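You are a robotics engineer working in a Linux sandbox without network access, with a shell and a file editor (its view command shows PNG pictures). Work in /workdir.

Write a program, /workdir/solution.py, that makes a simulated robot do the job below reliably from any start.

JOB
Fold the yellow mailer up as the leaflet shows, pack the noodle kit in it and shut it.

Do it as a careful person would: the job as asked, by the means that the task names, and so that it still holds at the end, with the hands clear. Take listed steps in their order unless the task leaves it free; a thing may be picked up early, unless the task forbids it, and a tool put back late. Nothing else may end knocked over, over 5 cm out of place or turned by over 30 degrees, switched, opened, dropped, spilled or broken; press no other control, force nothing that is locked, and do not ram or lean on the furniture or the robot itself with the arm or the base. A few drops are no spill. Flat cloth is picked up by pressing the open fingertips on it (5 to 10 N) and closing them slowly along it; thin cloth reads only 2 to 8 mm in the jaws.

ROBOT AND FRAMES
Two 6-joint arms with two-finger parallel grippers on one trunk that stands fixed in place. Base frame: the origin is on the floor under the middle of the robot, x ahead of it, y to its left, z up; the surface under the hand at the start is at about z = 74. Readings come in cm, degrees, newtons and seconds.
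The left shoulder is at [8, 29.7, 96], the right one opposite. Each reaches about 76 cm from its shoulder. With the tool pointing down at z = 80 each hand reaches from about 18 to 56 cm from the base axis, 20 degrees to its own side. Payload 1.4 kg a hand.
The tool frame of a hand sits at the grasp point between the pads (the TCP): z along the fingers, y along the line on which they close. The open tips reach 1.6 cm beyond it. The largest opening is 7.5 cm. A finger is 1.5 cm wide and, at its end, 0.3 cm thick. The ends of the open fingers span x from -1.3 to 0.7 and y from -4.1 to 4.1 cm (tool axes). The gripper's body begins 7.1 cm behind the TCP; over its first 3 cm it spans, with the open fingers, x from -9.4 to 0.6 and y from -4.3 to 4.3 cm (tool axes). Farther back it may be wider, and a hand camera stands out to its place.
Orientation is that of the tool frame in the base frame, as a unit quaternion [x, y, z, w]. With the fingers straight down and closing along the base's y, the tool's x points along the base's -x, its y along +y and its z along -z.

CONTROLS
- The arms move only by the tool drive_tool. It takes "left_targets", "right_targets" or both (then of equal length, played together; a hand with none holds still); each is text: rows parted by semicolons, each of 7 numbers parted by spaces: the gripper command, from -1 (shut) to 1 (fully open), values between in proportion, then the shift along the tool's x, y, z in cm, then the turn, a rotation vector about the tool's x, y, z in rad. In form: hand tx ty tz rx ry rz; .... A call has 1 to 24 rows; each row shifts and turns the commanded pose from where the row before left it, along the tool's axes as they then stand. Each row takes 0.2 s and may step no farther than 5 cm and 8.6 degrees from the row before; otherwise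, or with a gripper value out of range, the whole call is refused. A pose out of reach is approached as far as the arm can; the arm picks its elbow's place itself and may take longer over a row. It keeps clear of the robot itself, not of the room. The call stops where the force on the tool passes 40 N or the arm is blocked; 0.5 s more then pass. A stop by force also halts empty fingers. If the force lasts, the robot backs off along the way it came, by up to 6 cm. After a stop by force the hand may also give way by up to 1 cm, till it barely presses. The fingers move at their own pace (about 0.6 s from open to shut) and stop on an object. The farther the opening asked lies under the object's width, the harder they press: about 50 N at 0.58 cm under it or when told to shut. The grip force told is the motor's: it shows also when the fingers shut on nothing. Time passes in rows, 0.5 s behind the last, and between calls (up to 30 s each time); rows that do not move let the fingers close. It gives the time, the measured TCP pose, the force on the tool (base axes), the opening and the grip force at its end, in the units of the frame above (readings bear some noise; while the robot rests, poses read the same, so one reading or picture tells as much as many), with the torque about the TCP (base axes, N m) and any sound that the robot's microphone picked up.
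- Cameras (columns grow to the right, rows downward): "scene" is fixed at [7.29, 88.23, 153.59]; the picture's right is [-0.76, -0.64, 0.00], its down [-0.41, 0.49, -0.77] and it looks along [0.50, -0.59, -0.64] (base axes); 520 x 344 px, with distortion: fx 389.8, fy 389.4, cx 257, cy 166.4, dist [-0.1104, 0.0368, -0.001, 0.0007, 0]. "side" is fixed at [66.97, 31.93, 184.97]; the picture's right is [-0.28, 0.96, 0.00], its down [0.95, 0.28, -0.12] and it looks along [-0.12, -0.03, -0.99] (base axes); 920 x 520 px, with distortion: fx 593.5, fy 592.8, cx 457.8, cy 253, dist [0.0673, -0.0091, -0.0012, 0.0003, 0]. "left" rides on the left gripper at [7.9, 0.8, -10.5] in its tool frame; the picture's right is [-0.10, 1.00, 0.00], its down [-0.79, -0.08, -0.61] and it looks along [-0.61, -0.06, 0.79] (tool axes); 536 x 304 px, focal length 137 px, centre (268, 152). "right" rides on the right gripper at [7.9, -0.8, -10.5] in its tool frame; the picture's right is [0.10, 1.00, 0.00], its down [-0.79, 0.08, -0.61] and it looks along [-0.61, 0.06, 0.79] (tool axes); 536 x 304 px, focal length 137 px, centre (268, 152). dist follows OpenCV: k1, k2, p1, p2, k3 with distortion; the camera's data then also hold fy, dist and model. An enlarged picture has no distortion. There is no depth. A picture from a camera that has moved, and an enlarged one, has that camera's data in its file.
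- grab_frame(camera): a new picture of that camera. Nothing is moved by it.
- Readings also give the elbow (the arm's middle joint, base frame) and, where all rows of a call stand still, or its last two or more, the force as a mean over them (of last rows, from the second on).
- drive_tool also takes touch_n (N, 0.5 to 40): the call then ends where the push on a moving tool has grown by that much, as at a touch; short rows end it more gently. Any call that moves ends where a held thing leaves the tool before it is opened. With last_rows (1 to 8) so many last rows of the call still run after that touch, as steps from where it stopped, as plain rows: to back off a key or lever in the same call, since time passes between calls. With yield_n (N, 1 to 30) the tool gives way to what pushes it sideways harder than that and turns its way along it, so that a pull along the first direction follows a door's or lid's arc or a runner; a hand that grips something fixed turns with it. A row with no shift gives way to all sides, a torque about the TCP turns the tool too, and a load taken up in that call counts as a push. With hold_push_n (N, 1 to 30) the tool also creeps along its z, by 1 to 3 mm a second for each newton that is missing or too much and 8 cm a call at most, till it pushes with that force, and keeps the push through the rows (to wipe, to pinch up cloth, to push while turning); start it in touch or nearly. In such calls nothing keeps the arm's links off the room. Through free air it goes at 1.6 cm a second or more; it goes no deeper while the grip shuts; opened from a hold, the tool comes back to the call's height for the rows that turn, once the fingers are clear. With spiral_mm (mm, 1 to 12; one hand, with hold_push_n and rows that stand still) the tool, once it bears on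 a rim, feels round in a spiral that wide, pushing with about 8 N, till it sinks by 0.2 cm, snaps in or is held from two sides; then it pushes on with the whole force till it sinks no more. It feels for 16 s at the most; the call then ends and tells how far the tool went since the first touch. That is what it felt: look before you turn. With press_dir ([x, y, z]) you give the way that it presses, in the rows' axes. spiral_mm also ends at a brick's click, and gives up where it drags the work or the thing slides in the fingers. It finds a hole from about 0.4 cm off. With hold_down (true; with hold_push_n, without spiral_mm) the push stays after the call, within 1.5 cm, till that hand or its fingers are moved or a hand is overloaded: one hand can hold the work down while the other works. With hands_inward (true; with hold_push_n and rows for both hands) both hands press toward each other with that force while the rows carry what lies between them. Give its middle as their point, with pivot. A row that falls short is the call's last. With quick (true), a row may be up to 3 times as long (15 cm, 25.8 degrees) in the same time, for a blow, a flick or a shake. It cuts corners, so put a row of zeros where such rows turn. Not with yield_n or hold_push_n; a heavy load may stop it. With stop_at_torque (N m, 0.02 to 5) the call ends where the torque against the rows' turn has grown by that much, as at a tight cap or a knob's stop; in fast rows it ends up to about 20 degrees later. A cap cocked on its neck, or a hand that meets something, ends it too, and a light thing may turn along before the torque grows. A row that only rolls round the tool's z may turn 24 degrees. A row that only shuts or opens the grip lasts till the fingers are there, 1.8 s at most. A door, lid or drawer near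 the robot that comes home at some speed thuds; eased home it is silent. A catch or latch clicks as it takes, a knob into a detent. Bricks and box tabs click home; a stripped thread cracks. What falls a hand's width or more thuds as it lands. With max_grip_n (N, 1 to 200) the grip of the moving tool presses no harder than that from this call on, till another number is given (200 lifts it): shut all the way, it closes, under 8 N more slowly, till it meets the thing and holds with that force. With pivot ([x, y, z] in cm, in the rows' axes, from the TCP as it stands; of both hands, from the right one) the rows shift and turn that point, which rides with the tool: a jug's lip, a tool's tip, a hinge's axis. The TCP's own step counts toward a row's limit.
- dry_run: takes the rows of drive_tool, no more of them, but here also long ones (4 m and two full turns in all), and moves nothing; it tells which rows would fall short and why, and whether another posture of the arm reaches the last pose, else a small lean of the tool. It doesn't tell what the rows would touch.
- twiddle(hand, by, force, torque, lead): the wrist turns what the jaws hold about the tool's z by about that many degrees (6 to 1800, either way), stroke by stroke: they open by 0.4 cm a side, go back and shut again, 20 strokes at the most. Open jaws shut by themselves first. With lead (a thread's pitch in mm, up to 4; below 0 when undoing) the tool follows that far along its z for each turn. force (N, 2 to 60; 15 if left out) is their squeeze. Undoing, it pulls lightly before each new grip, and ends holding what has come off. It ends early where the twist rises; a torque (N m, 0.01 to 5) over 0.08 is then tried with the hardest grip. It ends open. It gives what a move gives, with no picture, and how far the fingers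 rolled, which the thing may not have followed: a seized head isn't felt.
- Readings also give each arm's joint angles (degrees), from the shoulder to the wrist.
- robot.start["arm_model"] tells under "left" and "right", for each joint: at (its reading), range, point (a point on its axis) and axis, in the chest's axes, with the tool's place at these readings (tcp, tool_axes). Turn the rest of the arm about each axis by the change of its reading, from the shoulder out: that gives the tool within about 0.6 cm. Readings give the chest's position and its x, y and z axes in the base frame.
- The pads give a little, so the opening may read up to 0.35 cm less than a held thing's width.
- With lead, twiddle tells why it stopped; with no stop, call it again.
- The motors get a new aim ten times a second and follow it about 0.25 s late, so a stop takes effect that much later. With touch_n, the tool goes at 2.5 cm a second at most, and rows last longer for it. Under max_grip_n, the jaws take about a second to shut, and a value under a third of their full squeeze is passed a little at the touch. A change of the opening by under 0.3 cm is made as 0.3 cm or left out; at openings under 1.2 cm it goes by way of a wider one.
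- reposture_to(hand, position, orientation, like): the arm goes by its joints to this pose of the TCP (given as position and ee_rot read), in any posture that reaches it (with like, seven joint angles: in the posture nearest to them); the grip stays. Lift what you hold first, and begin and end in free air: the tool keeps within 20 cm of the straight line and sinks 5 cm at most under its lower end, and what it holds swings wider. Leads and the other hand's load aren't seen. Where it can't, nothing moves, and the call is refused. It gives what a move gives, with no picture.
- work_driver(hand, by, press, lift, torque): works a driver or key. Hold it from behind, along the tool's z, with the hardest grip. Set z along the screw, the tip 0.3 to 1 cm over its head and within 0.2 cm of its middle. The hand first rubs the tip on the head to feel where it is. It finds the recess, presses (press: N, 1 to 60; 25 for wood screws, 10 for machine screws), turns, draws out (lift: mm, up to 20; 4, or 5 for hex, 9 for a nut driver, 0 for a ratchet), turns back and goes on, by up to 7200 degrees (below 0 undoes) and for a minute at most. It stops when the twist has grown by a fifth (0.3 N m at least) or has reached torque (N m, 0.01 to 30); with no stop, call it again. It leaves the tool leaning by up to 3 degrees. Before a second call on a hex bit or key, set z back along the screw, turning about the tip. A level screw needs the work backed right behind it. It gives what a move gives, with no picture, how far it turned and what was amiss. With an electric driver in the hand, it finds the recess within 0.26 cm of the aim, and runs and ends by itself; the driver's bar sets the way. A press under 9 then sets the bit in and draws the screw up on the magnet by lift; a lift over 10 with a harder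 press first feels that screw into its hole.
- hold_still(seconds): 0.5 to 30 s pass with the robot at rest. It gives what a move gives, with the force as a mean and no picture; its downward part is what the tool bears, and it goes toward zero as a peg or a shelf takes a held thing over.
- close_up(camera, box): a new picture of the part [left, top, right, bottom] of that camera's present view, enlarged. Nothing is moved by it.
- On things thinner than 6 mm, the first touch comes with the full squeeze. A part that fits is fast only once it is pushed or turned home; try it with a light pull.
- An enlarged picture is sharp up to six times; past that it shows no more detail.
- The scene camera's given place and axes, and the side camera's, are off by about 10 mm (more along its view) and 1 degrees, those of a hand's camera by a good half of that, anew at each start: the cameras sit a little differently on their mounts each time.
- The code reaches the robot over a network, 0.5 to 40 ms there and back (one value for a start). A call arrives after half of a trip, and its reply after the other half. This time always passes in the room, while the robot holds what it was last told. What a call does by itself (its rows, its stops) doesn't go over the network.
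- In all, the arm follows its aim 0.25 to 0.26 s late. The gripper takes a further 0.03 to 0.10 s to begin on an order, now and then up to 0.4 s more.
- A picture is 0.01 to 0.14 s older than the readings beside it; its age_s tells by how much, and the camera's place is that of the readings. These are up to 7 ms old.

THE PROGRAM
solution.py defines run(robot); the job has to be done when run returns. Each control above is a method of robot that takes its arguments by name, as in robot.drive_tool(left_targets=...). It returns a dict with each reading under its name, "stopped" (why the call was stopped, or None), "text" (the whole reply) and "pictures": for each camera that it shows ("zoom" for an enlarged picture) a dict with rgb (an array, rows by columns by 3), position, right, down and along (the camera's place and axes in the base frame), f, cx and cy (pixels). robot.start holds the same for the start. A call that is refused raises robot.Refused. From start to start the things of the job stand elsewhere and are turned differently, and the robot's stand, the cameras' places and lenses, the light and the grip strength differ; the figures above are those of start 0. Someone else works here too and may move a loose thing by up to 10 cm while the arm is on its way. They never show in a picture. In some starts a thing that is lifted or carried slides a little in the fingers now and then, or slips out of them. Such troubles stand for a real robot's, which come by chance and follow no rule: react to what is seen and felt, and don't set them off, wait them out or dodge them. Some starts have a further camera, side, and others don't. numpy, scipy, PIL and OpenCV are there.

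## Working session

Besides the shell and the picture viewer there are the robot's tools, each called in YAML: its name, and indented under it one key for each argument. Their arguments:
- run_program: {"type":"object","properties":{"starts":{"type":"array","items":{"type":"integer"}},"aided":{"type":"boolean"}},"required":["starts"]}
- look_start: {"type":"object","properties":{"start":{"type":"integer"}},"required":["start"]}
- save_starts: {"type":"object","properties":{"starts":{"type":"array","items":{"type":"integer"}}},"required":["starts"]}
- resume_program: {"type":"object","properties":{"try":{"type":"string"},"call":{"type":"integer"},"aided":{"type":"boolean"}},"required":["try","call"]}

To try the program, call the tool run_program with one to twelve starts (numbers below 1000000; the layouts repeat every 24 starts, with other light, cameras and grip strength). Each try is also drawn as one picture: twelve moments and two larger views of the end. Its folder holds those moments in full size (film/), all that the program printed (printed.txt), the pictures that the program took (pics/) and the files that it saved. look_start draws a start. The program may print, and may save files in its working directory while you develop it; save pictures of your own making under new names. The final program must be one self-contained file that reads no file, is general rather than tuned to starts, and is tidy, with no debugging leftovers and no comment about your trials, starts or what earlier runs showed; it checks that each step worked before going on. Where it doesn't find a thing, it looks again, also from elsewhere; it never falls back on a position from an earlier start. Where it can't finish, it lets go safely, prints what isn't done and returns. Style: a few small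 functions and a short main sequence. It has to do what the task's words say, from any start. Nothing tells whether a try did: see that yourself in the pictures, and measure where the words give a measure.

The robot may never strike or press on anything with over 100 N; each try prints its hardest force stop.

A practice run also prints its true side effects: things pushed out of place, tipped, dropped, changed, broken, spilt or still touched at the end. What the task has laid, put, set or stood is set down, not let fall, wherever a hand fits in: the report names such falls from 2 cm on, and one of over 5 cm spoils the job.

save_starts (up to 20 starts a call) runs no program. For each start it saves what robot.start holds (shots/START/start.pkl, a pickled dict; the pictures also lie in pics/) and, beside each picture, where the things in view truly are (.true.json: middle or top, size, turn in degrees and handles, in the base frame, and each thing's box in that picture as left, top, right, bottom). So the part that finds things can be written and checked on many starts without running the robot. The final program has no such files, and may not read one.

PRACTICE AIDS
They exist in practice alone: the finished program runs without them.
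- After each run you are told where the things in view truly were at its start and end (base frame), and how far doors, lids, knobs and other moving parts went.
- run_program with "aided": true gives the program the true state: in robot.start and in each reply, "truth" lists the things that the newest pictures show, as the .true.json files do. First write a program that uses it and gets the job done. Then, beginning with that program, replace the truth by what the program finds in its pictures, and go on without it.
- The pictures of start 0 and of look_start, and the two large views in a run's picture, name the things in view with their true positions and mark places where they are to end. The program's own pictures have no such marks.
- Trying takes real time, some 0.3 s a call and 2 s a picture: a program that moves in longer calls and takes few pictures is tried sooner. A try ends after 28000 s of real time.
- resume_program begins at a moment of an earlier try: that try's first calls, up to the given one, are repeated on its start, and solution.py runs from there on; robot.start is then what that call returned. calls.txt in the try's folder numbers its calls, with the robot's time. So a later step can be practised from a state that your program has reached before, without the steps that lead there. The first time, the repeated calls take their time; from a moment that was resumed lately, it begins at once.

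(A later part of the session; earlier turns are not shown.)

```bash
cd /workdir; cat src/steps.py
```

```text
# ---- Holding and moving ----

FLAT_HOME, HOME, KIT_REST = Frame(41, 1, 0), Frame(42, 0, -90), Frame(63, -25, 185)


@contextmanager
def holding_down(arms, hand, pose, force, height, aside=(0, 0, 0)):
    """The shut fingertips press on a place meanwhile. They come down and leave a little aside of it."""
    arms.gap[hand] = 0
    arms.travel({hand: (pose[0] + aside + 2 * UP, pose[1])}, height)
    touch = arms.feel_down({hand: lifted(pose, 1)})[hand]
    note('touch', hand, round(touch[0][2] - pose[0][2], 2))  #dev
    arms.move(hand, [loaded(hand, touch, -force * UP)], step=1)
    yield
    arms.move(hand, [lifted(touch, .5), lifted(touch, 6), (touch[0] + aside + 10 * UP, touch[1])])


def pinch(arms, hand, pose, depth, height, gap):
    """Comes down over an upright panel and shuts the jaws on it."""
    arms.gap[hand] = gap
    arms.travel({hand: backed(pose, depth)}, height)
    arms.move(hand, [pose, (*pose, 0), pose, pose], max_grip_n=25)
    if not .04 < arms.width(hand) < .5:
        raise Trouble('the jaws did not get the card')


def release(arms, hand, pose):
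    arms.move(hand, [pose, (*lifted(pose, .2), 3), lifted(pose, .2), lifted(pose, 8)], step=2)


@contextmanager
def holding_wall(mailer, hand, lean=0):
    """Pinches the front wall, slides the mailer to where both hands reach all of it, and bears down meanwhile."""
    def grip(f):
        out = SIDE[hand] * f.x
        return f.at(5 * SIDE[hand], -6.6 + 3 * sin(lean), 3), tool_axes(out, 18 * out + lean * f.y)

    arms, start = mailer.arms, mailer.frame
    pinch(arms, hand, grip(start), 6, OVER_LID if start.local(arms.aim(hand)[0])[1] > 0 else 12, 4)
    legs = 2 + int(abs(wrap(start.yaw - HOME.yaw)) / 15)
    arms.move(hand, [lifted(grip(start.toward(HOME, share)), .15) for share in np.linspace(0, 1, legs)], step=1.5)
    arms.move(hand, [loaded(hand, grip(HOME), -12 * UP)], step=1)
    mailer.frame = HOME
    yield mailer.look(hands=[other(hand)])
    release(arms, hand, grip(HOME))


def drag_blank(arms, start, goal):
    """Draws the flat blank over the table by a fingertip of each hand."""
    middle, way = start.toward(goal, .5), [start.toward(goal, share) for share in np.linspace(0, 1, 7)]

    def path(hand, height):
        spot = middle.local(middle.place + (0, -10 * SIDE[hand], height))
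        return leaning(hand, lambda lean: [(f.at(*spot), tool_axes(turn(UP, f.yaw - middle.yaw) @ toward_shoulder(hand, middle.at(*spot)),
                                                                   lean * toward_shoulder(hand, f.at(*spot)))) for f in way], 10)

    arms.gap.update(left=0, right=0)
    arms.travel({hand: lifted(path(hand, 0)[0], 2) for hand in HANDS}, 8)
    touch = arms.feel_down({hand: lifted(path(hand, 0)[0], 1) for hand in HANDS})
    note('touch', *[round(touch[h][0][2] - TABLE_Z, 2) for h in HANDS])  #dev
    paths = {hand: path(hand, touch[hand][0][2] - TABLE_Z) for hand in HANDS}
    arms.move_both({hand: [loaded(hand, pose, -7 * UP) for pose in paths[hand]] for hand in HANDS}, step=1.5)
    for _ in range(3):
        short = {hand: (paths[hand][-1][0] - arms.pose(hand)[0]) * (1, 1, 0) for hand in HANDS}
        arms.move_both({hand: [(arms.aim(hand)[0] + short[hand], arms.aim(hand)[1])] for hand in HANDS}, step=1)
    angles(arms, 'dragged', hands=HANDS)  #dev
    arms.move_both({hand: [arms.pose(hand), lifted(arms.pose(hand), 5)] for hand in HANDS}, step=1.5)


def place_blank(mailer):
    """Brings the blank before the robot with its lid to the left, on a track that keeps the lid clear of all else."""
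    def track(yaw):
        return Frame(*FLAT_HOME.place[:2] + (np.interp(yaw, (30, 60), (0, 8)), .5 * max(0, -100 - yaw)), yaw)

    for _ in range(12):
        f = mailer.look()
        yaw = wrap(f.yaw)
        off = np.linalg.norm(track(yaw).place - f.place)
        if off < 2 and abs(yaw) < 8:
            return
        goal = track(yaw if off > 8 else yaw - np.clip(yaw + 3 * np.sign(yaw), -45, 45))
        note('drag to', goal.place[:2], round(goal.yaw))  #dev
        drag_blank(mailer.arms, f, f.toward(goal, min(1, 20 / max(1, off))))
    raise Trouble('the blank would not slide into place')


# ---- Folding the tray ----

class Crease:
    """A crease on the table and the way that its panel swings."""

    def __init__(self, place, inward):
        self.place, self.inward = place, inward
        self.along = np.cross(UP, inward)
        self.along *= -np.sign(self.along[0])

    def at(self, radius, angle):
        return self.place + radius * (sin(angle) * UP - cos(angle) * self.inward)

    def angle(self, point):
        return np.degrees(np.arctan2((point - self.place)[2], (self.place - point) @ self.inward))

    def axes(self, lean, tilt=15):
        """A tool whose jaws close across the crease and that leans outward and a little toward the robot."""
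        return tool_axes(self.along, -lean * self.inward) @ turn((0, 1, 0), -tilt)


WALL, TUCK = 6.2, 5.55
PRIES = cycle([(65, 1, 3.6), (50, 2, 4), (65, 3, 4.2), (30, 3, 3.8)])


def pry(arms, hand, crease, width):
    """Takes a flat panel up to about 55 degrees: the fingertips push against its edge and carry it up.
    Where they lose the edge, they try with another twist, lean and push."""
    for twist, lean, push in islice(PRIES, 3):
        axes = tool_axes(crease.along * cos(twist) + crease.inward * sin(twist), (18 - twist / 4.4) * crease.along - lean * crease.inward)
        arms.gap[hand] = 0
        arms.travel({hand: (crease.at(width + 1.8, 0) + 2 * UP, axes)}, 4)
        table = arms.feel_down({hand: (crease.at(width + 1.8, 0) + UP, axes)})[hand][0][2] - TABLE_Z
        edge = lambda angle, inside: (crease.at(width, angle) + inside * crease.inward + table * UP, axes)
        arms.move(hand, [edge(-5, -1.8), edge(-5, push)], step=.7)
        arms.move(hand, [edge(angle, np.interp(angle, (25, 60), (push, 2.7))) for angle in (*range(-3, 12, 2), *range(15, 61, 5))])
        angles(arms, 'pried %d %d %.1f table %.2f' % (twist, lean, push, table), hands=[hand])  #dev
        kept = arms.lag(hand) @ crease.inward > .6
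        arms.move(hand, [edge(60, -1.5), edge(75, -7)], step=2)
        if kept:
            return


def get_under(arms, hand, crease, width):
    """Puts the fingertips under a panel that has been pried up and stays a little raised."""
    outside, under = ((crease.at(radius, 0) + 1.2 * UP, crease.axes(63)) for radius in (width + 3, width - 1.5))
    arms.gap[hand] = 0
    arms.travel({hand: outside}, 5)
    arms.move(hand, [under], step=2)
    angles(arms, 'under', hands=[hand])  #dev


def sweep(arms, hand, crease, stations):
    """Pushes a panel up from below by stations of (radius, angle, lean)."""
    arms.push(hand, [(crease.at(radius, angle), crease.axes(lean)) for radius, angle, lean in stations], step=1.5)
    angles(arms, 'swept', hands=[hand])  #dev


def overfold(arms, hand, crease):
    """Presses a wall far in and keeps it there till the crease has set."""
    for angle in range(136, 161, 2):
        arms.move(hand, [(crease.at(4.3, angle), crease.axes(25))])
        if crease.angle(arms.pose(hand)[0]) > 141:
            break
    arms.wait(25)
    angles(arms, 'over %d tip %d' % (angle, crease.angle(arms.pose(hand)[0])), hands=[hand])  #dev
    arms.move(hand, [(crease.at(4.3, angle), crease.axes(min(55, 170 - angle))) for angle in range(130, 69, -20)]
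              + [(crease.at(14, 35), crease.axes(45))], step=1.5)


def raise_edge(mailer, panel):
    """Pries up the front wall or the tuck flap while the other hand braces the blank."""
    arms, f = mailer.arms, mailer.frame
    hand, x, y, way, width = ('right', 3.5, -6.6, 1, WALL) if panel == 'front' else ('left', 0, 25.77, -1, TUCK)
    with holding_down(arms, other(hand), (f.at(x, y + 7 * way), tool_axes(-f.x, 42 * way * f.y)), 13, 10):
        pry(arms, hand, Crease(f.at(x, y), way * f.y), width)


def fold_back_wall(mailer):
    arms, f = mailer.arms, mailer.frame
    crease = Crease(f.at(0, 6.6), -f.y)
    with holding_down(arms, 'right', (f.at(0, -5), tool_axes(-f.x, -45 * f.y)), 18, 10):
        get_under(arms, 'left', crease, 24.5)
        sweep(arms, 'left', crease, [(22, 5, 64), (22, 15, 66), (22, 25, 68), (21, 38, 70), (18, 50, 72), (13, 65, 72), (11, 85, 68),
                                     (8, 100, 62), (4.6, 105, 58), (4.3, 120, 50)])
        overfold(arms, 'left', crease)


def fold_front_wall(mailer):
    arms, f = mailer.arms, mailer.frame
    crease = Crease(f.at(3.5, -6.6), f.y)
    with holding_down(arms, 'left', (f.at(0, 1.5), tool_axes(-f.x, -42 * f.x - 9 * f.y)), 16, OVER_LID, -4 * f.y):
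        get_under(arms, 'right', crease, WALL)
        sweep(arms, 'right', crease, [(4.3, 42, 62), (4.3, 85, 55), (4.3, 115, 35)])
        overfold(arms, 'right', crease)


# An ear is swept by rows of (radius, angle, height, lean, roll); a back ear is pushed low, lest its wall tip forward.
EAR_SWEEP = {'front': [(11, -22, 3.6, 44, 76), (7.5, -35, 2.4, 44, 76), (5, -42, 2.4, 44, 76), (4.2, -20, 2.4, 44, 76),
                       (4.2, 10, 2.4, 44, 76), (4.2, 40, 2.4, 44, 76), (4.2, 70, 2.4, 44, 76)],
             'back': [(10, -24, 3.6, 58, 0), (7.5, -38, 1.6, 58, 0), (5.6, -45, 1.5, 58, 0), (5, -20, 1.5, 58, 0),
                      (4.8, 10, 1.6, 58, 0), (4.5, 40, 2.3, 55, 0), (4.3, 60, 2.6, 48, 20), (4.2, 80, 2.6, 44, 55)]}
EAR_OVERFOLD = [(4.2, 100, 2.4, 44, 74), (4.2, 120, 2.3, 40, 74), (4.2, 150, 1.9, 36, 74)]
EAR_RETREAT = [(4.2, 120, 2.1, 40, 74), (4.5, 100, 2.4, 44, 74), (5, 70, 2.4, 44, 74), (7, 40, 2.4, 44, 74), (11, 30, 4, 44, 74)]


def fold_ear(arms, hand, f, wall):
    out, end = SIDE[hand] * f.x, 1 if wall == 'back' else -1

    def at(radius, angle, height, lean, roll):
        return (f.at(SIDE[hand] * (10.3 + radius * cos(angle)), end * (6.9 - radius * sin(angle)), height),
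                tool_axes(-out * sin(roll) - f.y * cos(roll), lean * out - (5 + 2 * end + 12 * cos(roll)) * f.y))

    arms.gap[hand] = 0
    arms.travel({hand: at(*EAR_SWEEP[wall][0])}, 9)
    arms.push(hand, [at(*row) for row in EAR_SWEEP[wall] + EAR_OVERFOLD], step=1.5)
    arms.wait(10)
    angles(arms, 'ear', hands=[hand])  #dev
    arms.move(hand, [at(*row) for row in EAR_RETREAT], step=2)


def fold_ears(mailer, hand):
    with holding_wall(mailer, other(hand), -3) as f:
        for wall in ('front', 'back'):
            fold_ear(mailer.arms, hand, f, wall)


def stand_lid(arms, hand, f):
    """Pushes the lid forward by its wing, so that the back wall stands upright on its ears."""
    axes = Crease(f.place, -SIDE[hand] * f.x).axes(65, 25)
    at = lambda x, y: (f.at(SIDE[hand] * x, y, 12), axes)
    arms.travel({hand: at(20, 11)}, 13)
    arms.move(hand, [at(17, 14.5), at(12, 14.5), at(12, 4), at(12, 8), at(20, 6)], step=2)
    angles(arms, 'stood', hands=[hand])  #dev


# The inner wall is rolled over by rows of (its angle from upright, the upper fingertip's radius, lean).
ROLL = [(-8, 2.6, 62), (20, 2.6, 60), (40, 2.8, 58), (60, 3.1, 55), (90, 3.5, 48), (120, 3.9, 36), (145, 4.2, 20), (165, 4.5, 4)]


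def roll_over(arms, hand, root, rows):
    """The upper fingertip rolls the inner wall over while the lower one backs the outer wall. Ends with the jaws shut on both."""
    def fork(angle, radius, lean):
        inside = .4 * sin(angle / 2) + radius * sin(angle)
        gap = max(0, inside / cos(lean))
        upper = root.place + inside * root.inward + (6.4 + radius * cos(angle)) * UP
        return upper - gap / 2 * (sin(lean) * UP + cos(lean) * root.inward), root.axes(lean), gap

    for row in rows:
        arms.push(hand, [fork(*row)], step=1, max_grip_n=30)
        if VERBOSE: angles(arms, str(row), hands=[hand], cam=hand)  #dev
    for lean in range(-4, 9, 3):
        arms.move(hand, [(*fork(180, 4.6, lean)[:2], 0)] * 3, step=1)
        angles(arms, 'shut %d' % lean, hands=[hand], cam=hand)  #dev
        if .45 < arms.width(hand) < .9:
            return
    raise Trouble('an inner wall would not roll over')


def seat_tabs(arms, hand):
    """Eases the grip on both walls of a side and strokes the inner one down till its tabs click home."""
    pose, before = arms.pose(hand), arms.clicks
    for grip in (30, 12, 7):
        arms.move(hand, [pose] * 5, max_grip_n=grip)
    for depth in np.arange(.3, 1.7, .3):
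        arms.move(hand, [lifted(pose, -depth)])
        angles(arms, 'down %.1f' % depth, hands=[hand], cam=hand)  #dev
        if arms.clicks > before:
            break
    release(arms, hand, arms.pose(hand))


def side_crease(f, hand):
    return Crease(f.at(10.6 * SIDE[hand], -2), -SIDE[hand] * f.x)


def raise_side(mailer, hand):
    """One hand tips the mailer up by its front wall, so that the other gets under a side and swings it up."""
    arms, holder = mailer.arms, other(hand)
    with holding_wall(mailer, holder) as f:
        root, bearing = side_crease(f, hand), arms.aim(holder)
        arms.move(holder, [lifted(arms.pose(holder), 4)], step=1.5)
        get_under(arms, hand, root, 12.6)
        arms.move(holder, [bearing], step=1.5)
        sweep(arms, hand, root, [(11.3, 20, 66), (11, 40, 68), (10, 60, 68), (8, 75, 65), (5, 80, 62)])
        arms.move(hand, [(root.at(15, 30), root.axes(62))])


def roll_side(mailer, hand):
    arms = mailer.arms
    with holding_wall(mailer, other(hand)) as f:
        stand_lid(arms, hand, f)
        root = side_crease(f, hand)
        arms.gap[hand] = 0
        arms.travel({hand: (root.at(15, 10), root.axes(63))}, 13)
        bend = sum(mailer.folds.get(f'{hand} {panel}', 0) for panel in ('rim', 'liner'))
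        sweep(arms, hand, root, [(9.5, 15, 63), (9.5, 35, 68), (9.2, 60, 68)] if bend < 35 else [(5, 20, 63), (5, 60, 63)])
        roll_over(arms, hand, root, [row for row in ROLL if row[0] > bend - 45])
        seat_tabs(arms, hand)


# ---- The kit ----

def kit_grip(kit, tilt):
    """The jaws close across the kit; the tool leans toward the kit's own x."""
    return kit.at(0, 0, 1.3), tool_axes(kit.x, tilt * kit.x)


def plan_kit_grip(kit, goal):
    """The kit, named from its better end, and the tool's tilt with which the right hand takes it to a goal; or None."""
    ends = sorted((Frame(*kit.place[:2], kit.yaw + half) for half in (0, 180)), key=lambda end: -end.x @ goal.x)
    for end, tilt in product(ends, (20, 30, 40)):
        way = [kit_grip(end.toward(goal, share), tilt) for share in np.linspace(0, 1, 5)]
        if min(slack('right', pose) for pose in way + [lifted(way[0], 7), lifted(way[-1], 7)]) > 6:
            return end, tilt
    return None


def draw_kit(arms, kit):
    """Draws a kit that is out of the jaws' reach nearer, by a fingertip on its nearer end."""
    spot = min((kit.at(x, 0, KIT_HEIGHT) for x in (-5.5, 5.5)), key=lambda p: np.linalg.norm(p - SHOULDER['right']))
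    toward = toward_shoulder('right', spot)
    pose = leaning('right', lambda lean: [(spot + height * UP, tool_axes(toward, lean * toward)) for height in (0, 5)], 20)[0]
    arms.gap['right'] = 0
    arms.travel({'right': lifted(pose, 2)}, 10)
    tip, axes = arms.feel_down({'right': lifted(pose, 1)})['right']
    arms.move('right', [loaded('right', (tip + way * toward, axes), -5 * UP) for way in range(0, 13, 2)], step=1)
    angles(arms, 'drawn', hands=['right'])  #dev
    arms.move('right', [lifted(arms.pose('right'), 8)])


def grip_kit(arms, spot, goal):
    """Finds the kit and takes it in the right hand. Gives its frame and the tool's tilt."""
    for _ in range(5):
        kit = find_kit(arms, spot)
        spot, plan = kit.place, plan_kit_grip(kit, goal)
        if plan is None:
            draw_kit(arms, kit)
            spot = spot + 10 * toward_shoulder('right', spot)
            continue
        grip = kit_grip(*plan)
        arms.gap['right'] = WIDEST
        arms.travel({'right': lifted(grip, 6)}, 10)
        arms.move('right', [grip, grip, (*grip, 0), grip, grip], step=2, max_grip_n=12)
        angles(arms, 'kit gripped', hands=['right'])  #dev
        if abs(arms.width('right') - KIT_WIDTH) < .6:
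            return plan
        arms.move('right', [(*grip, WIDEST), grip, lifted(grip, 8)])
    raise Trouble('the noodle kit could not be gripped')


def set_kit_aside(arms):
    kit, tilt = grip_kit(arms, None, KIT_REST)
    rest = kit_grip(KIT_REST, tilt)
    arms.move('right', [lifted(kit_grip(kit.toward(KIT_REST, share), tilt), .9) for share in np.linspace(0, 1, 5)]
              + [rest, rest, (*rest, WIDEST), rest, lifted(rest, 7)], step=2)


def pack_kit(mailer):
    arms, f = mailer.arms, mailer.frame
    beside = Frame(*f.at(23, -1)[:2], f.yaw)
    kit, tilt = grip_kit(arms, KIT_REST.place, beside)
    tip, axes = kit_grip(Frame(*f.at(0, -.5)[:2], f.yaw), tilt)
    goal = tip + .3 * UP, turn(f.x, 8) @ axes
    arms.move('right', [lifted(kit_grip(kit.toward(beside, share), tilt), .9) for share in np.linspace(0, 1, 5)]
              + [lifted(kit_grip(beside, tilt), 8), lifted(goal, 8), lifted(goal, 1.2)], step=2)
    angles(arms, 'kit over', hands=['right']);true_kit(arms)  #dev
    arms.move('right', [lifted(goal, -.1), (*goal, WIDEST), goal, lifted(goal, 11)], step=1.5)
    angles(arms, 'kit in', hands=['right']);true_kit(arms)  #dev


# ---- The lid ----

def crease_wings(mailer):
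    """Both hands pinch a wing and twist it forward."""
    def grip(hand, wing):
        out = SIDE[hand] * f.x
        pose = f.at(13.3 * SIDE[hand], 6.4, 13.9), tool_axes(out, 48 * out)
        return swung(pose, f.at(9.76 * SIDE[hand], 6.6), -SIDE[hand] * UP, wing)

    arms, f = mailer.arms, mailer.frame
    arms.gap.update(left=6, right=6)
    arms.travel({hand: lifted(backed(grip(hand, 0), 3), 3) for hand in HANDS}, 19)
    arms.move_both({hand: [grip(hand, 0), (*grip(hand, 0), 0), grip(hand, 0)] for hand in HANDS}, max_grip_n=25)
    angles(arms, 'wings pinched', hands=HANDS)  #dev
    arms.move_both({hand: [lifted(grip(hand, wing), -.3) for wing in range(10, 101, 10)] for hand in HANDS})
    arms.wait(3)
    angles(arms, 'wings in', hands=HANDS)  #dev
    arms.move_both({hand: [grip(hand, 85), grip(hand, 70), grip(hand, 55), (*grip(hand, 55), 4), backed(grip(hand, 55), 6)] for hand in HANDS})


def press_wing(mailer, hand):
    """Folds a wing nearly flat against the lid, so that it springs back to about a right angle."""
    def jaws(x, behind, gap):
        return f.at(x * SIDE[hand], 6.6 + behind - gap / 2, 13.4), tool_axes(SIDE[hand] * f.x, 52 * SIDE[hand] * f.x), gap

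    arms = mailer.arms
    with holding_wall(mailer, other(hand)) as f:
        arms.gap[hand] = 5
        arms.travel({hand: jaws(17.5, 1.5, 5)}, 16)
        arms.move(hand, [jaws(*row) for row in [(13.5, 1.5, 5), (11.5, 1.2, 5), (10, .8, 4.7), (8.5, .5, 4), (6.5, .3, 3.2), (6.5, .1, 2)]], step=1)
        arms.wait(8)
        angles(arms, 'pressed', hands=[hand], cam=hand)  #dev
        arms.move(hand, [jaws(6.5, .8, 4), jaws(16.5, .8, 4)], step=2)


def crease_tuck(mailer):
    def grip(tuck, lid, sink=0.):
        pose = swung((f.at(1, 6.6, 20.9), tool_axes(f.x, 28 * f.x)), f.at(0, 6.6, 19.25), f.x, tuck)
        return swung(lifted(pose, -sink), f.at(0, 6.6, 6.3), f.x, lid)

    arms, f = mailer.arms, mailer.frame
    pinch(arms, 'right', grip(12, 0), 5.5, OVER_LID, 6)
    angles(arms, 'tuck pinched', hands=['right'])  #dev
    arms.move('right', [grip(tuck, -tuck / 4.4, 1.2) for tuck in range(20, 111, 10)])
    arms.wait(10)
    angles(arms, 'tuck over', hands=['right'])  #dev
    arms.move('right', [grip(80, -5, .7), grip(60, 15, .7), grip(60, 5), (*grip(60, 5), 4), backed(grip(60, 5), 6)])


# The jaws straddle the lid's front crease by rows of (rear fingertip's y and height, lean toward the robot, opening).
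SHUTTING = [(8.5, 22.7, 0, 6), (7.8, 20.2, 0, 5.5), (6, 17.9, 0, 5.1), (4, 16.2, 0, 4.1), (3.3, 14.5, 0, 3.5), (1.4, 13.5, 12, 3.5),
            (-.3, 11.9, 26, 3.5), (-1.4, 10.3, 36, 3.5), (-2, 8.8, 42, 3.5), (-2.1, 8.6, 15, 4.5), (-2.3, 8.3, 0, 7.5), (-3, 7, 0, 7.5),
            (-3.5, 6.1, 0, 7.5)]


def shut_lid(mailer):
    def fork(y, z, lean, gap):
        return f.at(1, y, z) - gap / 2 * (cos(lean) * f.y + sin(lean) * UP), turn(f.x, lean) @ tool_axes(f.x, 25 * f.x), gap

    arms, f = mailer.arms, mailer.frame
    arms.gap['right'] = WIDEST
    arms.travel({'right': fork(*SHUTTING[0])}, OVER_LID)
    for row in SHUTTING:
        arms.move('right', [fork(*row)], step=1, max_grip_n=15)
        angles(arms, str(row), hands=['right'], cam='scene')  #dev
    arms.wait(5)
    arms.move('right', [lifted(arms.aim('right'), 8)], step=1.5)


# ---- The job ----

def let_go(arms):
    """Opens the jaws on whatever they hold and draws back the hands that are down."""
    for hand in HANDS:
        pose = arms.pose(hand)
        if np.linalg.norm(pose[0][:2] - HOME.place[:2]) < 22 or pose[0][2] < TABLE_Z + 10:
            with suppress(Trouble):
                arms.move(hand, [(*pose, min(WIDEST, arms.width(hand) + 2)), pose, lifted(backed(pose, 6), 3)], step=2)


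def attempt(arms, what, step, done, tries=5):
    """Does a step until it is seen to have worked."""
    for _ in range(tries):
        try:
            step()
        except Trouble as trouble:
            note('  trouble in', what, trouble)  #dev
            let_go(arms)
        if done():
            return
    raise Trouble(what)


def fold(mailer, what, step, wanted, also=None):
    """Works on creases until each stands at its wanted angle at least; also tells of others that give meanwhile."""
    def done():
        mailer.look({**{name: least + 10 for name, least in wanted.items()}, **(also or {})})
        return all(mailer.folds[name] > least for name, least in wanted.items())

    attempt(mailer.arms, what, step, done)
```

```bash
cd /workdir; cat src/vision.py src/looks.py
```

```text
# ---- What the things look like ----

def both_sides(outline):
    return outline + [(-x, y) for x, y in outline[::-1]]


def both_ends(outline):
    return outline + [(x, -y) for x, y in outline[::-1]]


def blank_panels():
    """Each panel of the flat blank as (the panel that it hangs on, a point of its crease, its way out, its outline)."""
    panels = {
        'base': (None, (0, 0), (0, 1), both_sides([(10.59, -6.6), (10.59, 6.6)])),
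        'front': ('base', (0, -6.6), (0, -1), both_sides([(.4, -11.85), (.9, -12.3), (1.05, -12.82), (10.34, -12.82), (10.34, -6.6)])),
        'back': ('base', (0, 6.6), (0, 1), both_sides([(10.34, 6.6), (10.34, 12.82)])),
        'lid': ('back', (0, 12.82), (0, 1), both_sides([(9.76, 12.82), (9.76, 25.77)])),
        'tuck': ('lid', (0, 25.77), (0, 1), both_sides([(9.3, 25.77), (9.3, 29.3), (8.7, 30.7), (7.3, 31.32)]))}
    ear = [(10.34, 6.84), (16.1, 6.84), (16.45, 7.17), (16.45, 11.1), (14.04, 12.39), (10.34, 12.68)]
    wing = [(9.76, 13), (10.4, 13.1), (11.4, 13.6), (12.88, 15), (14.04, 16.65), (15.06, 18.47), (15.06, 23.32), (9.76, 25.25)]
    for hand, side in SIDE.items():
        for name, parent, outline in [
                ('front ear', 'front', [(x, -y) for x, y in ear]), ('back ear', 'back', ear), ('wing', 'lid', wing),
                ('side', 'base', both_ends([(10.59, 6.7), (16.77, 6.7)])),
                ('rim', hand + ' side', both_ends([(16.77, 6.42), (17.26, 6.42)])),
                ('liner', hand + ' rim', both_ends([(17.26, 6.42), (23.2, 6.1)]))]:
            outline = [(side * x, y) for x, y in outline]
            panels[f'{hand} {name}'] = parent, outline[0], (side, 0), outline
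    return panels


def rim_points(corners):
    """Points about a centimetre apart round a polygon; its corners are among them."""
    return np.concatenate([np.linspace(a, b, int(np.linalg.norm(b - a)) + 1, endpoint=False)
                           for a, b in zip(corners, np.roll(corners, -1, 0))])


SIDE = {'left': -1, 'right': 1}
PANELS = blank_panels()
RIMS = {name: rim_points(np.array([(x, y, 0.) for x, y in panel[3]])) for name, panel in PANELS.items()}


def mailer_faces(folds):
    """The mailer's panels in its own frame, with the creases folded by the given degrees."""
    placed = {None: (np.eye(3), .1 * UP)}
    for name, (parent, (x, y), (dx, dy), _) in PANELS.items():
        axes, shift = placed[parent]
        folded = axes @ turn((dy, -dx, 0), folds.get(name, 0))
        placed[name] = folded, shift + (axes - folded) @ vec(x, y, 0)
    return [RIMS[name] @ placed[name][0].T + placed[name][1] for name in PANELS]


KIT_LENGTH, KIT_WIDTH, KIT_HEIGHT, KIT_STRIPE = 17., 5.6, 3.8, .25


def kit_faces():
    """The red of the kit's top and long sides, each running anticlockwise as seen from outside."""
    x, y, z = KIT_LENGTH / 2, KIT_WIDTH / 2, KIT_HEIGHT
    near, low = KIT_STRIPE * KIT_WIDTH - y, KIT_STRIPE * KIT_HEIGHT
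    return [rim_points(np.array(corners)) for corners in (
        [(-x, near, z), (x, near, z), (x, y, z), (-x, y, z)],
        [(-x, -y, low), (x, -y, low), (x, -y, z), (-x, -y, z)], [(x, y, low), (-x, y, low), (-x, y, z), (x, y, z)])]


class View:
    """A picture with its camera."""

    def __init__(self, name, picture, reading, errors):
        self.name, self.picture, self.reading = name, picture, reading
        self.correct(errors)
        self.rgb = cv2.GaussianBlur(picture['rgb'].astype(np.float32), (0, 0), .7)
        red, green, blue = np.moveaxis(self.rgb + 2, 2, 0)
        self.yellow = (green > 1.7 * blue) & (red < 1.8 * green) & (green > 25)
        printed = ((red > 1.6 * green) & (green < 1.7 * blue) & (red > 35)).astype(np.uint8)
        printed = cv2.morphologyEx(printed, cv2.MORPH_CLOSE, np.ones((3, 3)))
        self.red = np.zeros(printed.shape, np.uint8)
        for patch in cv2.findContours(printed, cv2.RETR_EXTERNAL, cv2.CHAIN_APPROX_SIMPLE)[0]:
            cv2.fillConvexPoly(self.red, cv2.convexHull(patch), 1)
        self.red = self.red > 0
        self.plain = (blue > .3 * np.percentile(blue, 85)) | self.yellow | self.red
        self.proof = {colour: (1.6 * mask - .6 * self.plain).astype(np.float32) for colour, mask in (('yellow', self.yellow), ('red', self.red))}

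    def correct(self, errors):
        """Puts the camera where it truly is; the last six errors are those of its mount."""
        place, axes = vec(*self.picture['position']), np.stack([self.picture[key] for key in ('right', 'down', 'along')], 1)
        if self.name in HANDS:
            tip, tool = corrected(self.name, self.reading, errors)
            spin = tool @ self.reading[1].T
            place, axes = tip + spin @ (place - self.reading[0]), spin @ axes
        self.place, self.axes = place + axes @ errors[9:12], axes @ rotation(errors[12:])

    def pixels(self, points):
        picture = self.picture
        local = (points - self.place) @ self.axes
        x, y = np.moveaxis(np.clip(local[..., :2] / np.maximum(local[..., 2:], .5), -9, 9), -1, 0)
        k1, k2, p1, p2, _ = picture.get('dist', np.zeros(5))
        square = np.minimum(x * x + y * y, 2)
        scale = 1 + k1 * square + k2 * square ** 2
        x, y = x * scale + 2 * p1 * x * y + p2 * (square + 2 * x * x), y * scale + 2 * p2 * x * y + p1 * (square + 2 * y * y)
        return np.stack([picture['cx'] - .5 + picture['f'] * x, picture['cy'] - .5 + picture.get('fy', picture['f']) * y], -1)

    def sample(self, image, pixels):
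        """An image's values at pixels given as a table; 0 outside the picture."""
        return cv2.remap(image.astype(np.float32), pixels.astype(np.float32), None, cv2.INTER_LINEAR)

    def drawn(self, faces, colour):
        """The pixels that the faces cover; the kit's show from outside only."""
        mask = np.zeros(self.yellow.shape, np.uint8)
        for face in faces:
            corners = np.round(16 * self.pixels(face)).astype(np.int32)
            if colour == 'yellow' or cv2.contourArea(corners, oriented=True) < 0:
                cv2.fillPoly(mask, [corners], 1, shift=4)
        return mask

    def outline(self, faces, colour, reach):
        """Looks for the colour's edge across the faces' silhouette. Gives the numbers of the points that have one,
        their normals and where it lies, and how many points should have one."""
        rims = [self.pixels(face) for face in faces]
        points = np.concatenate(rims)
        along = np.concatenate([np.roll(rim, -1, 0) - np.roll(rim, 1, 0) for rim in rims])
        normals = along[:, ::-1] * (1, -1) / (np.linalg.norm(along, axis=1, keepdims=True) + 1e-9)
        across = lambda offsets: points[:, None] + normals[:, None] * offsets[:, None]
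        covered = self.sample(self.drawn(faces, colour), across(vec(-3.5, -2, 2, 3.5))).reshape(-1, 2, 2).mean(2)
        normals *= np.sign(covered[:, :1] - covered[:, 1:])
        silhouette = np.abs(covered[:, 0] - covered[:, 1]) > .9
        offsets = np.arange(-reach - 2, reach + 2.1, .5)
        tint = self.rgb @ {'yellow': vec(0, 1, -1), 'red': vec(1, -1.3, 0)}[colour]
        proof, tint = (self.sample(image, across(offsets)) for image in (self.proof[colour], tint))
        drop = np.clip(tint[:, 3:-5] - tint[:, 5:-3], 0, None) * (proof[:, :-8] > .4) * (proof[:, 8:] < -.3)
        offsets = offsets[4:-4]
        peak = offsets[np.argmax(drop / (1 + (offsets / reach) ** 2), 1)]
        weight = drop ** 2 * (np.abs(offsets - peak[:, None]) < 1.6)
        found = np.flatnonzero(silhouette & (weight.sum(1) > 0))
        shift = weight[found] @ offsets / weight[found].sum(1)
        in_sight = self.sample(self.plain, across(np.arange(-3., 4))).min(1) > .5
        return found, normals[found], points[found] + shift[:, None] * normals[found], (silhouette & in_sight).sum()


def fit(views, colour, arrange, guess, spread, reaches=(14, 9, 5, 3, 3)):
    """Finds the values with which the silhouettes of the faces that arrange gives lie on the colour's edges.
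    Gives the values and the share of the silhouettes that agrees."""
    guess = values = vec(*guess)
    for reach in reaches:
        faces = arrange(values)
        edges = [view.outline(faces, colour, reach) for view in views]

        def misses(trial):
            points = np.concatenate(arrange(trial))
            return np.concatenate([((view.pixels(points[found]) - spots) * normals).sum(1)
                                   for view, (found, normals, spots, _) in zip(views, edges)])

        def costs(trial):
            miss, scale = misses(trial), reach / 4
            return np.r_[np.sign(miss) * scale * np.sqrt(np.log1p((miss / scale) ** 2)), (trial - guess) / spread]

        values = least_squares(costs, values, x_scale=spread, max_nfev=6).x
    return values, (np.abs(misses(values)) < 1.8).sum() / max(30, sum(edge[3] for edge in edges))


def search(views, colour, faces, xs, ys, yaws):
    """The best of a grid of frames for the faces, by how much of them falls on their colour."""
    points = np.concatenate([face.mean(0) + share * (face[start::2 * len(faces) // 4 + 1] - face.mean(0)) for face in faces
                             for start, share in ((0, .9), (4, .5))])
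    places = np.array([(x, y, TABLE_Z) for x in xs for y in ys])
    scores = [sum(view.sample(view.proof[colour], view.pixels(places[:, None] + points @ turn(UP, yaw).T)).mean(1)
                  for view in views) for yaw in yaws]
    yaw, place = np.unravel_index(np.argmax(scores), np.shape(scores))
    return Frame(*places[place, :2], yaws[yaw])


def cover(views, colour, faces):
    """Grows with each pixel of their colour that the faces cover and falls with each of another."""
    return sum(cv2.sumElems(view.proof[colour] * view.drawn(faces, colour))[0] for view in views)


def climb(score, guess, steps):
    """The values near a guess that score best."""
    values = vec(*guess)
    for size in (1, .5, .2):
        simplex = np.vstack([values, values + size * np.diag(steps)])
        values = minimize(lambda v: -score(v), values, method='Nelder-Mead', options=dict(initial_simplex=simplex, xatol=.03, fatol=3)).x
    return values


ARM_SPREAD = np.r_[np.radians([1, 1, 1, 4, 2, 2]), .3, .3, .3, .8, .5, .9, np.radians([.5, .5, .5])]
SCENE_SPREAD = np.r_[1, 1, 2, np.radians([1, 1, 1])]


def fit_errors(views, frame):
    """Finds the errors of both arms and their cameras and of the scene camera from views of the flat blank.
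    Gives them, the blank's frame and the share of its silhouettes that agrees."""
    flat = mailer_faces({})

    def errors(values):
        return {'left': values[3:18], 'right': values[18:33], 'scene': np.r_[np.zeros(9), values[33:]]}

    def arrange(values):
        for view in views:
            view.correct(errors(values)[view.name])
        return Frame(*values[:3]).carry(flat)

    spread = np.r_[9, 9, 20, ARM_SPREAD, ARM_SPREAD, SCENE_SPREAD] / 6
    values, share = fit(views, 'yellow', arrange, np.r_[frame.place[:2], frame.yaw, np.zeros(36)], spread, (25, 18, 12, 8, 5, 4))
    return errors(values), Frame(*values[:3]), share


# ---- Looking ----

OVER_LID = 27.
SWINGS = 0, 30, 15


def toward_shoulder(hand, point):
    return unit((SHOULDER[hand] - point) * (1, 1, 0))


def leaning(hand, poses_at, least=0):
    """The poses at the least lean of the tool with which the hand reaches all of them, or comes nearest to it."""
    return poses_at(max(range(least, 61, 5), key=lambda lean: min(8, *(slack(hand, pose) for pose in poses_at(lean)))))


def take_view(arms, camera):
    picture = arms.call('grab_frame', camera=camera)['pictures'][camera]
    return View(camera, picture, arms.reading(camera) if camera in HANDS else None, arms.errors[camera])


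def stand_by(arms, hands=HANDS, swing=0):
    """Takes hands aside, to where their cameras look in on the work."""
    def pose(side):
        out = vec(-sin(swing), -side * cos(swing), 0)
        return vec(44, 0, TABLE_Z + 15) + 26 * out, tool_axes(side * np.cross(out, UP), 40 * out), WIDEST

    poses = {hand: pose(SIDE[hand]) for hand in hands if np.linalg.norm(arms.aim(hand)[0] - pose(SIDE[hand])[0]) > .5}
    if poses:
        arms.travel(poses, OVER_LID)


def survey_poses(hand, target, count=12):
    """Poses from which a hand's camera sees a place, as unlike in their joints as can be."""
    dice, side, poses = np.random.default_rng(0), -SIDE[hand], []
    for x, y, z, roll, lean, way in dice.uniform((30, -10, 10, 0, 0, 0), (47, 24, 16, 360, 62, 360), (4000, 6)):
        tip, axes = vec(x, side * y, TABLE_Z + z), tool_axes((cos(roll), sin(roll)), lean * vec(cos(way), sin(way), 0))
        camera, gaze, wrist = tip + axes @ (7.9, 0, -12.1), axes @ (-.61, 0, .79), tip - axes @ WRIST_TO_TIP
        if (camera[2] > TABLE_Z + 14 and gaze[2] < -.35 and gaze @ unit(target - camera) > .6 and wrist[0] > 24
                and side * wrist[1] > -8 and slack(hand, (tip, axes)) > 8):
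            poses.append((tip, axes))
    angles, chosen = np.array([joints(hand, pose) for pose in poses]), [0]
    while len(chosen) < count:
        chosen.append(np.linalg.norm(angles[:, None] - angles[chosen], axis=2).min(1).argmax())
    return [poses[k] for k in sorted(chosen, key=lambda k: angles[k, 5])]


def search_mailer(views, folds):
    return search(views, 'yellow', mailer_faces(folds), np.arange(26, 67, 2.5), np.arange(-25, 51, 2.5), range(0, 360, 10))


def calibrate(arms):
    """Looks at the flat blank from many poses, which tells the errors of the arms and cameras. Gives the blank's frame."""
    for swing in SWINGS:
        stand_by(arms, swing=swing)
        views = [take_view(arms, camera) for camera in ('scene', *HANDS)]
        frame = search_mailer(views, {})
        for hand in HANDS:
            arms.travel({other(hand): (vec(25, 42 * SIDE[hand], TABLE_Z + 18), tool_axes((-1, 0)))}, 14)
            for pose in survey_poses(hand, frame.at(0, 6)):
                arms.travel({hand: pose}, 13)
                views.append(take_view(arms, hand))
        errors, frame, share = fit_errors(views, search_mailer(views, {}))
        note('calibrated', share, *[np.r_[np.degrees(errors[h][:6]), errors[h][6:12]].round(1) for h in HANDS])  #dev
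        if share > .75:
            arms.errors = errors
            return frame
    raise Trouble('the flat mailer was not found')


class Mailer:
    """Where the mailer lies and how far its creases are folded."""

    def __init__(self, arms, frame):
        self.arms, self.frame, self.folds = arms, frame, {}

    def look(self, expected=None, hands=HANDS):
        """Finds the mailer anew; expected tells of the creases that have been worked on since the last look."""
        for swing in SWINGS:
            stand_by(self.arms, hands, swing)
            views = [take_view(self.arms, camera) for camera in ('scene', *hands)]
            if (self.match(views, self.frame, expected or {})
                    or self.match(views, search_mailer(views, {**self.folds, **(expected or {})}), expected or {})):
                return self.frame
        raise Trouble('the mailer is not to be made out')

    def match(self, views, frame, expected):
        folds = {**self.folds, **expected}

        def score(place, changes):
            return cover(views, 'yellow', Frame(*place).carry(mailer_faces({**folds, **changes})))

        place = *frame.place[:2], frame.yaw
        for _ in range(2):
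            for name, angle in expected.items():
                folds[name] = max(range(-30, 125, 5), key=lambda trial: score(place, {name: trial}) - abs(trial - angle))
            place = climb(lambda trial: score(trial, {}), place, (1.5, 1.5, 6))
        values, share = fit(views, 'yellow', lambda v: Frame(*v[:3]).carry(mailer_faces(dict(zip(folds, v[3:])))),
                            (*place, *folds.values()), (1, 1, 3) + (2,) * len(folds), (7, 4, 3))
        compare(self.arms, values, folds, share);keep(self, views, expected)  #dev
        if CHEAT and share > .5: self.frame, self.folds = Frame(*values[:3]), {n: TRUTH[n]['now'] for n in folds if n in TRUTH}; return True  #dev
        if share > .7:
            self.frame, self.folds = Frame(*values[:3]), dict(zip(folds, values[3:]))
        return share > .7


def match_kit(views, xs, ys):
    """The kit's frame, if it is in the views."""
    faces = kit_faces()
    near = search(views, 'red', faces[:1], xs, ys, range(0, 180, 12))
    score = lambda values: cover(views, 'red', Frame(*values).carry(faces))
    starts = (*near.place[:2], near.yaw), (*near.at(0, KIT_STRIPE * KIT_WIDTH)[:2], near.yaw + 180)
    best = max((climb(score, start, (2, 2, 10)) for start in starts), key=score)
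    area = sum((view.drawn(Frame(*best).carry(faces), 'red') & view.plain).sum() for view in views)
    compare_kit(best, score(best), area)  #dev
    return Frame(*best) if score(best) > 100 + .3 * area else None


def look_at_kit(arms, spot):
    """Looks at a place from two sides with the right hand."""
    views = []
    for swing in (40, -40):
        side = turn(UP, swing) @ toward_shoulder('right', spot)
        poses_at = lambda lean: [backed((spot + 2 * UP, tool_axes(side, 12 * side + lean * toward_shoulder('right', spot))), 16)]
        arms.travel({'right': leaning('right', poses_at)[0]}, 12)
        views.append(take_view(arms, 'right'))
    return views


def find_kit(arms, spot=None):
    """Finds the kit from close by: at a place where it should be, or else anywhere on the table."""
    for elsewhere in (vec(48, -15, TABLE_Z), vec(62, -15, TABLE_Z), vec(38, -28, TABLE_Z), vec(50, 5, TABLE_Z)):
        if spot is None:
            views = [take_view(arms, 'scene'), take_view(arms, 'left')] + look_at_kit(arms, elsewhere)
            spot = search(views, 'red', kit_faces()[:1], np.arange(24, 82, 1.5), np.arange(-45, 40, 1.5), range(0, 180, 15)).place
        for _ in range(2):
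            kit = match_kit(look_at_kit(arms, spot), *(middle + np.arange(-15, 16, 1.5) for middle in spot[:2]))
            if kit is None or np.linalg.norm(kit.place - spot) < 5:
                break
            spot = kit.place
        if kit is not None:
            return kit
        spot = None
    raise Trouble('the noodle kit was not found')
```

```bash
cd /workdir; cat src/dev.py; echo ------; cat exp_chain.py; echo -----; cat exp.py; ls tools; cat tools/logs.sh tools/ed.py; nproc; free -g
```

```text
np.set_printoptions(precision=2,suppress=True,linewidth=200)
import pickle
_LOG=open('log.txt','w')
def note(*a):
    _LOG.write(' '.join(('%.2f'%x if isinstance(x,float) else str(x)) for x in a)+'\n');_LOG.flush()
VERBOSE=False;TRUTH={};NCALL=[0];QUIET=False
NAMES={'front wall':'front','back wall':'back','tuck flap':'tuck','lid wing':'wing','outer wall':'side','wall top':'rim','inner wall':'liner'}
def myname(n):
    n=n.replace('yellow mailer ','')
    for a,b in NAMES.items(): n=n.replace(a,b)
    return n
def ab(n): return ''.join(w[0].upper() for w in n.split()[:-1])+n.split()[-1][:2]
_call=Arms.call
def _dcall(self,control,**k):
    r=_call(self,control,**k);NCALL[0]+=1
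    for t in r.get('truth',[]) or []: TRUTH[myname(t['name'])]=dict(t,at=NCALL[0])
    extra=[l for l in r['text'].split('\n') if not l.startswith(('stops so','stopped in','time','left_','right_','chest','left joints','right joints'))]
    if control in('grab_frame','close_up') and 'heard' in r['text']: note('  !heard in picture',r['text'])
    if control not in('grab_frame','close_up') and (extra or r['stopped']): note('  !#%d'%NCALL[0],r['stopped'] or '',*extra)
    return r
Arms.call=_dcall
def true_frame():
    m=TRUTH['yellow mailer'];return Frame(m['centre'][0],m['centre'][1],m['yaw'])
LAST={};SIDECAM=[True]
def angles(arms,tag='',cam='side',hands=(),full=False):
    if QUIET or 'truth' not in arms.robot.start: return note(f'#{NCALL[0]} {tag}',*['%s w%.2f'%(h[0],arms.width(h)) for h in hands])
    if cam=='side' and SIDECAM[0]:
        try: r=arms.call('grab_frame',camera=cam)
        except Trouble: SIDECAM[0]=False
    if cam!='side' or not SIDECAM[0]: r=arms.call('grab_frame',camera='scene' if cam=='side' else cam)
    m=TRUTH['yellow mailer']
    now={ab(myname(t['name'])):t['now'] for t in r['truth'] if 'now' in t}
    M=(*m['centre'][:2],m['yaw'],m['tilt']);txt=''
    if 'M' not in LAST or np.abs(np.subtract(M,LAST['M'])).max()>.25 or full: txt='M(%.1f %.1f %d %d) '%M;LAST['M']=M
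    for k in sorted(now):
        if abs(now[k]-LAST.get(k,0))>1.5 or (full and abs(now[k])>1.5): txt+=f'{k}={now[k]:.0f} ';LAST[k]=now[k]
    note(f'#{NCALL[0]} {tag}:',txt,*[state(arms,h) for h in hands])
    return true_frame()
def state(arms,h):
    f=true_frame();p=arms.pose(h)[0];s=lambda v,n=1:'('+' '.join('%.*f'%(n,x) for x in v)+')'
    return '| %s%s lag%s F%s'%(h[0],s(f.local(p)),s(arms.lag(h)@f.axes),s(f.axes.T@arms.force(h),0))+(' w%.2f'%arms.width(h) if arms.width(h)>.01 else '')
def compare(arms,v,folds,share):
    est=dict(zip(folds,v[3:]))
    if 'yellow mailer' not in TRUTH: return note(f'#{NCALL[0]} LOOK %.2f (%.1f %.1f %.0f)'%(share,*v[:3]),*['%s=%.0f'%(ab(n),a) for n,a in est.items()])
    f=true_frame();m=TRUTH['yellow mailer'];old=lambda t:'?' if t['at']<NCALL[0]-3 else ''
    note(f'#{NCALL[0]} LOOK %.2f (%.1f %.1f %.0f) err(%.1f %.1f %.1f)%s'%(share,*v[:3],*(v[:2]-f.place[:2]),wrap(v[2]-f.yaw),old(m)),
         *['%s=%.0f/%.0f%s'%(ab(n),est.get(n,0),t['now'],old(t)) for n,t in sorted(TRUTH.items()) if 'now' in t and (abs(est.get(n,0)-t['now'])>4 or abs(t['now']-LAST.get('L'+n,0))>3)])
    for n,t in TRUTH.items():
        if 'now' in t: LAST['L'+n]=t['now']
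CHEAT=True
def keep(m,views,expected):
    if 'yellow mailer' in TRUTH:
        f=true_frame();pickle.dump(dict(views=[(v.name,v.picture,v.reading) for v in views],errors=m.arms.errors,frame=(*m.frame.place[:2],m.frame.yaw),folds=m.folds,expected=expected,
            true=(*f.place[:2],f.yaw),now={n:(t['now'],NCALL[0]-t['at']) for n,t in TRUTH.items() if 'now' in t}),open(f'look{NCALL[0]}.pkl','wb'))
def compare_kit(v,score,area):
    k=TRUTH.get('noodle kit')
    note(f'#{NCALL[0]} KIT',v,'score %d/%d'%(score,area),*(['err',v[:2]-k['centre'][:2],round(wrap(v[2]-k['yaw'])),k['centre'][2],k.get('tilt')] if k else []))
_move=Arms.move_both
def _dmove(self,paths,*a,**k):
    for h,p in paths.items():
        s=[slack(h,x) if x[0][2]<TABLE_Z+25 else 99 for x in p];i=int(np.argmin(s))
        if s[i]<1: note('  !slack #%d'%NCALL[0],h,'%d/%d'%(i,len(p)),round(s[i]),np.degrees(joints(h,p[i])).round(),p[i][0].round())
    return _move(self,paths,*a,**k)
Arms.move_both=_dmove
def sync(arms):
    for h in HANDS: arms.command_afresh(h)
def peek(arms,cam,point,half=24):
    p=arms.call('grab_frame',camera=cam)['pictures'][cam];d=point-vec(*p['position'])
    u=p['cx']+p['f']*(d@p['right'])/(d@p['along']);v=p['cy']+p['f']*(d@p['down'])/(d@p['along'])
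    return arms.call('close_up',camera=cam,box=[int(u-half*1.5),int(v-half),int(u+half*1.5),int(v+half)])
def true_kit(arms,cam='right'):
    if 'truth' not in arms.robot.start: return
    _=arms.call('grab_frame',camera=cam);m=TRUTH['noodle kit'];k=Frame(m['centre'][0],m['centre'][1],m['yaw'])
    note('kit',m['centre'],m['yaw'],m.get('tilt'),'seen' if m['at']==NCALL[0] else 'STALE','local',true_frame().local(k.place),wrap(2*(k.yaw-true_frame().yaw))/2);return k
def checkpoint(mailer,tag):
    """Saves what a resumed run needs."""
    a=mailer.arms;note(f'== {tag} @{NCALL[0]} t={a.reply["time"]:.0f}')
    pickle.dump((a.errors,a.command,a.gap,(*mailer.frame.place[:2],mailer.frame.yaw),mailer.folds),open(f'cp{NCALL[0]}.pkl','wb'))
def restore(robot,b64):
    import base64
    errors,command,gap,f,folds=pickle.loads(base64.b64decode(b64[min(b64,key=lambda t:abs(t-robot.start['time']))]))
    arms=Arms(robot);arms.errors,arms.command,arms.gap=errors,command,gap;m=Mailer(arms,Frame(*f));m.folds=folds;return m
def run(robot):
    try: main(robot)
    except Trouble as e: note('TROUBLE',e)
    except Exception:
        import traceback;note(traceback.format_exc())
------
def ears(wall,a): return {f'{h} {wall} ear':a for h in HANDS}
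def stages(m):
    arms=m.arms
    if ONCE: attempt.__defaults__=(1,)
    def F(name,step,wanted,also=None): return name,lambda:fold(m,name,step,wanted,also)
    def again(step):
        for _ in range(4):
            try: return step()
            except Trouble as t: note('  trouble',t);let_go(arms)
        raise Trouble('gave up')
    yield 'aside',lambda:again(lambda:set_kit_aside(arms))
    yield 'place',lambda:again(lambda:place_blank(m))
    for p in ('front','tuck'): yield F('raise '+p,lambda:raise_edge(m,p),{p:15})
    yield F('back',lambda:fold_back_wall(m),{'back':75},{'lid':0,'tuck':20,**ears('back',-15)})
    yield F('front',lambda:fold_front_wall(m),{'front':75},ears('front',-15))
    for h in ('right','left'): yield F(h+' ears',lambda:fold_ears(m,h),{h+' front ear':75,h+' back ear':75},{'back':80})
    for h in ('left','right'): yield F(h+' up',lambda:raise_side(m,h),{h+' side':25},{'back':80})
    for h in ('left','right'): yield F(h+' side',lambda:roll_side(m,h),{h+' side':80},{h+' rim':87,h+' liner':93,'back':90})
    yield F('pack',lambda:pack_kit(m),{})
    yield F('wings',lambda:crease_wings(m),{'left wing':35,'right wing':35})
    for h in ('right','left'): yield F(h+' wing',lambda:press_wing(m,h),{h+' wing':78})
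    yield F('tuck',lambda:crease_tuck(m),{'tuck':50})
    yield F('shut',lambda:shut_lid(m),{},{'lid':90,'tuck':90})
def main(robot):
    if RESUME: m=restore(robot,RESUME)
    else:
        arms=Arms(robot);m=Mailer(arms,calibrate(arms));checkpoint(m,'calibrated')
    go=FIRST is None
    for name,step in stages(m):
        go=go or name==FIRST
        if not go: continue
        step();checkpoint(m,name)
        if name==UNTIL: break
ONCE=False
-----
def main(robot):
    m=restore(robot,RESUME);arms=m.arms;f=m.frame;hand='right'
    with holding_down(arms,'left',(f.at(0,9.7),tool_axes(-f.x,42*f.y)),18,10):
      for rep in range(2):
        for twist,lean,tilt,gap,push in [(0,12,10,4,3),(0,5,3,0,3),(30,3,11,0,3),(45,-3,10,0,3),(45,-3,10,0,2),(75,-5,5,0,3),(75,-5,5,0,2),(65,1,3,0,3),(65,1,3,0,2),(60,-8,10,0,2.5)]:
            f=angles(arms,'-');crease=Crease(f.at(3.5-6.5*rep,-6.6),f.y);width=WALL
            axes = tool_axes(crease.along * cos(twist) + crease.inward * sin(twist), tilt * crease.along - lean * crease.inward)
            off=gap/2*(cos(lean)*crease.inward+sin(lean)*UP)
            arms.gap[hand]=gap
            arms.travel({hand: (crease.at(width + 1.5, 0) + 2 * UP+off, axes)}, 3)
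            table = arms.feel_down({hand: (crease.at(width + 1.5, 0) + UP+off, axes)})[hand][0][2] - TABLE_Z-off[2]
            edge = lambda h, inside: (crease.at(width, 0) + inside * crease.inward + (table+h) * UP+off, axes)
            arms.move(hand, [edge(-.4, -1.5), edge(-.4, push)], step=.7)
            a=arms.lag(hand)@crease.inward;F=arms.force(hand)@f.axes
            arms.move(hand, [edge(h,push) for h in np.r_[np.arange(-.2,1.01,.2),1.5,2]])
            angles(arms,'V %s table %.2f lag %.1f F%s'%((twist,lean,tilt,gap,push),table,a,F.round()),hands=[hand])
            arms.move(hand,[edge(2,-1.5),edge(2.5,-1.5)],step=1.5)
calfit.py
crop.py
ed.py
exp_side.py
geo.py
kin.py
last.sh
lay.py
lib0.py
lib1.py
logs.sh
mont.py
rect.py
top.py
vt.py
#!/bin/bash
# usage: logs.sh run [grep pattern]
cd /workdir; for D in runs/$1_*; do echo "### $D"; grep -E "${2:-.}" $D/log.txt | cut -c1-${W:-200}; grep -v '^$' $D/printed.txt | tail -3; done
def sub(path,a,b):
    path='/workdir/src/'+path+'.py' if '.' not in path else path
    s=open(path).read();assert s.count(a)==1,(path,s.count(a),a);open(path,'w').write(s.replace(a,b))
def between(path,a,b,new):
    path='/workdir/src/'+path+'.py' if '.' not in path else path
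    s=open(path).read();i=s.index(a);j=s.index(b,i) if b else len(s);open(path,'w').write(s[:i]+new+s[j:])
2
               total        used        free      shared  buff/cache   available
Mem:               3           0           3           0           0           3
Swap:              0           0           0
```

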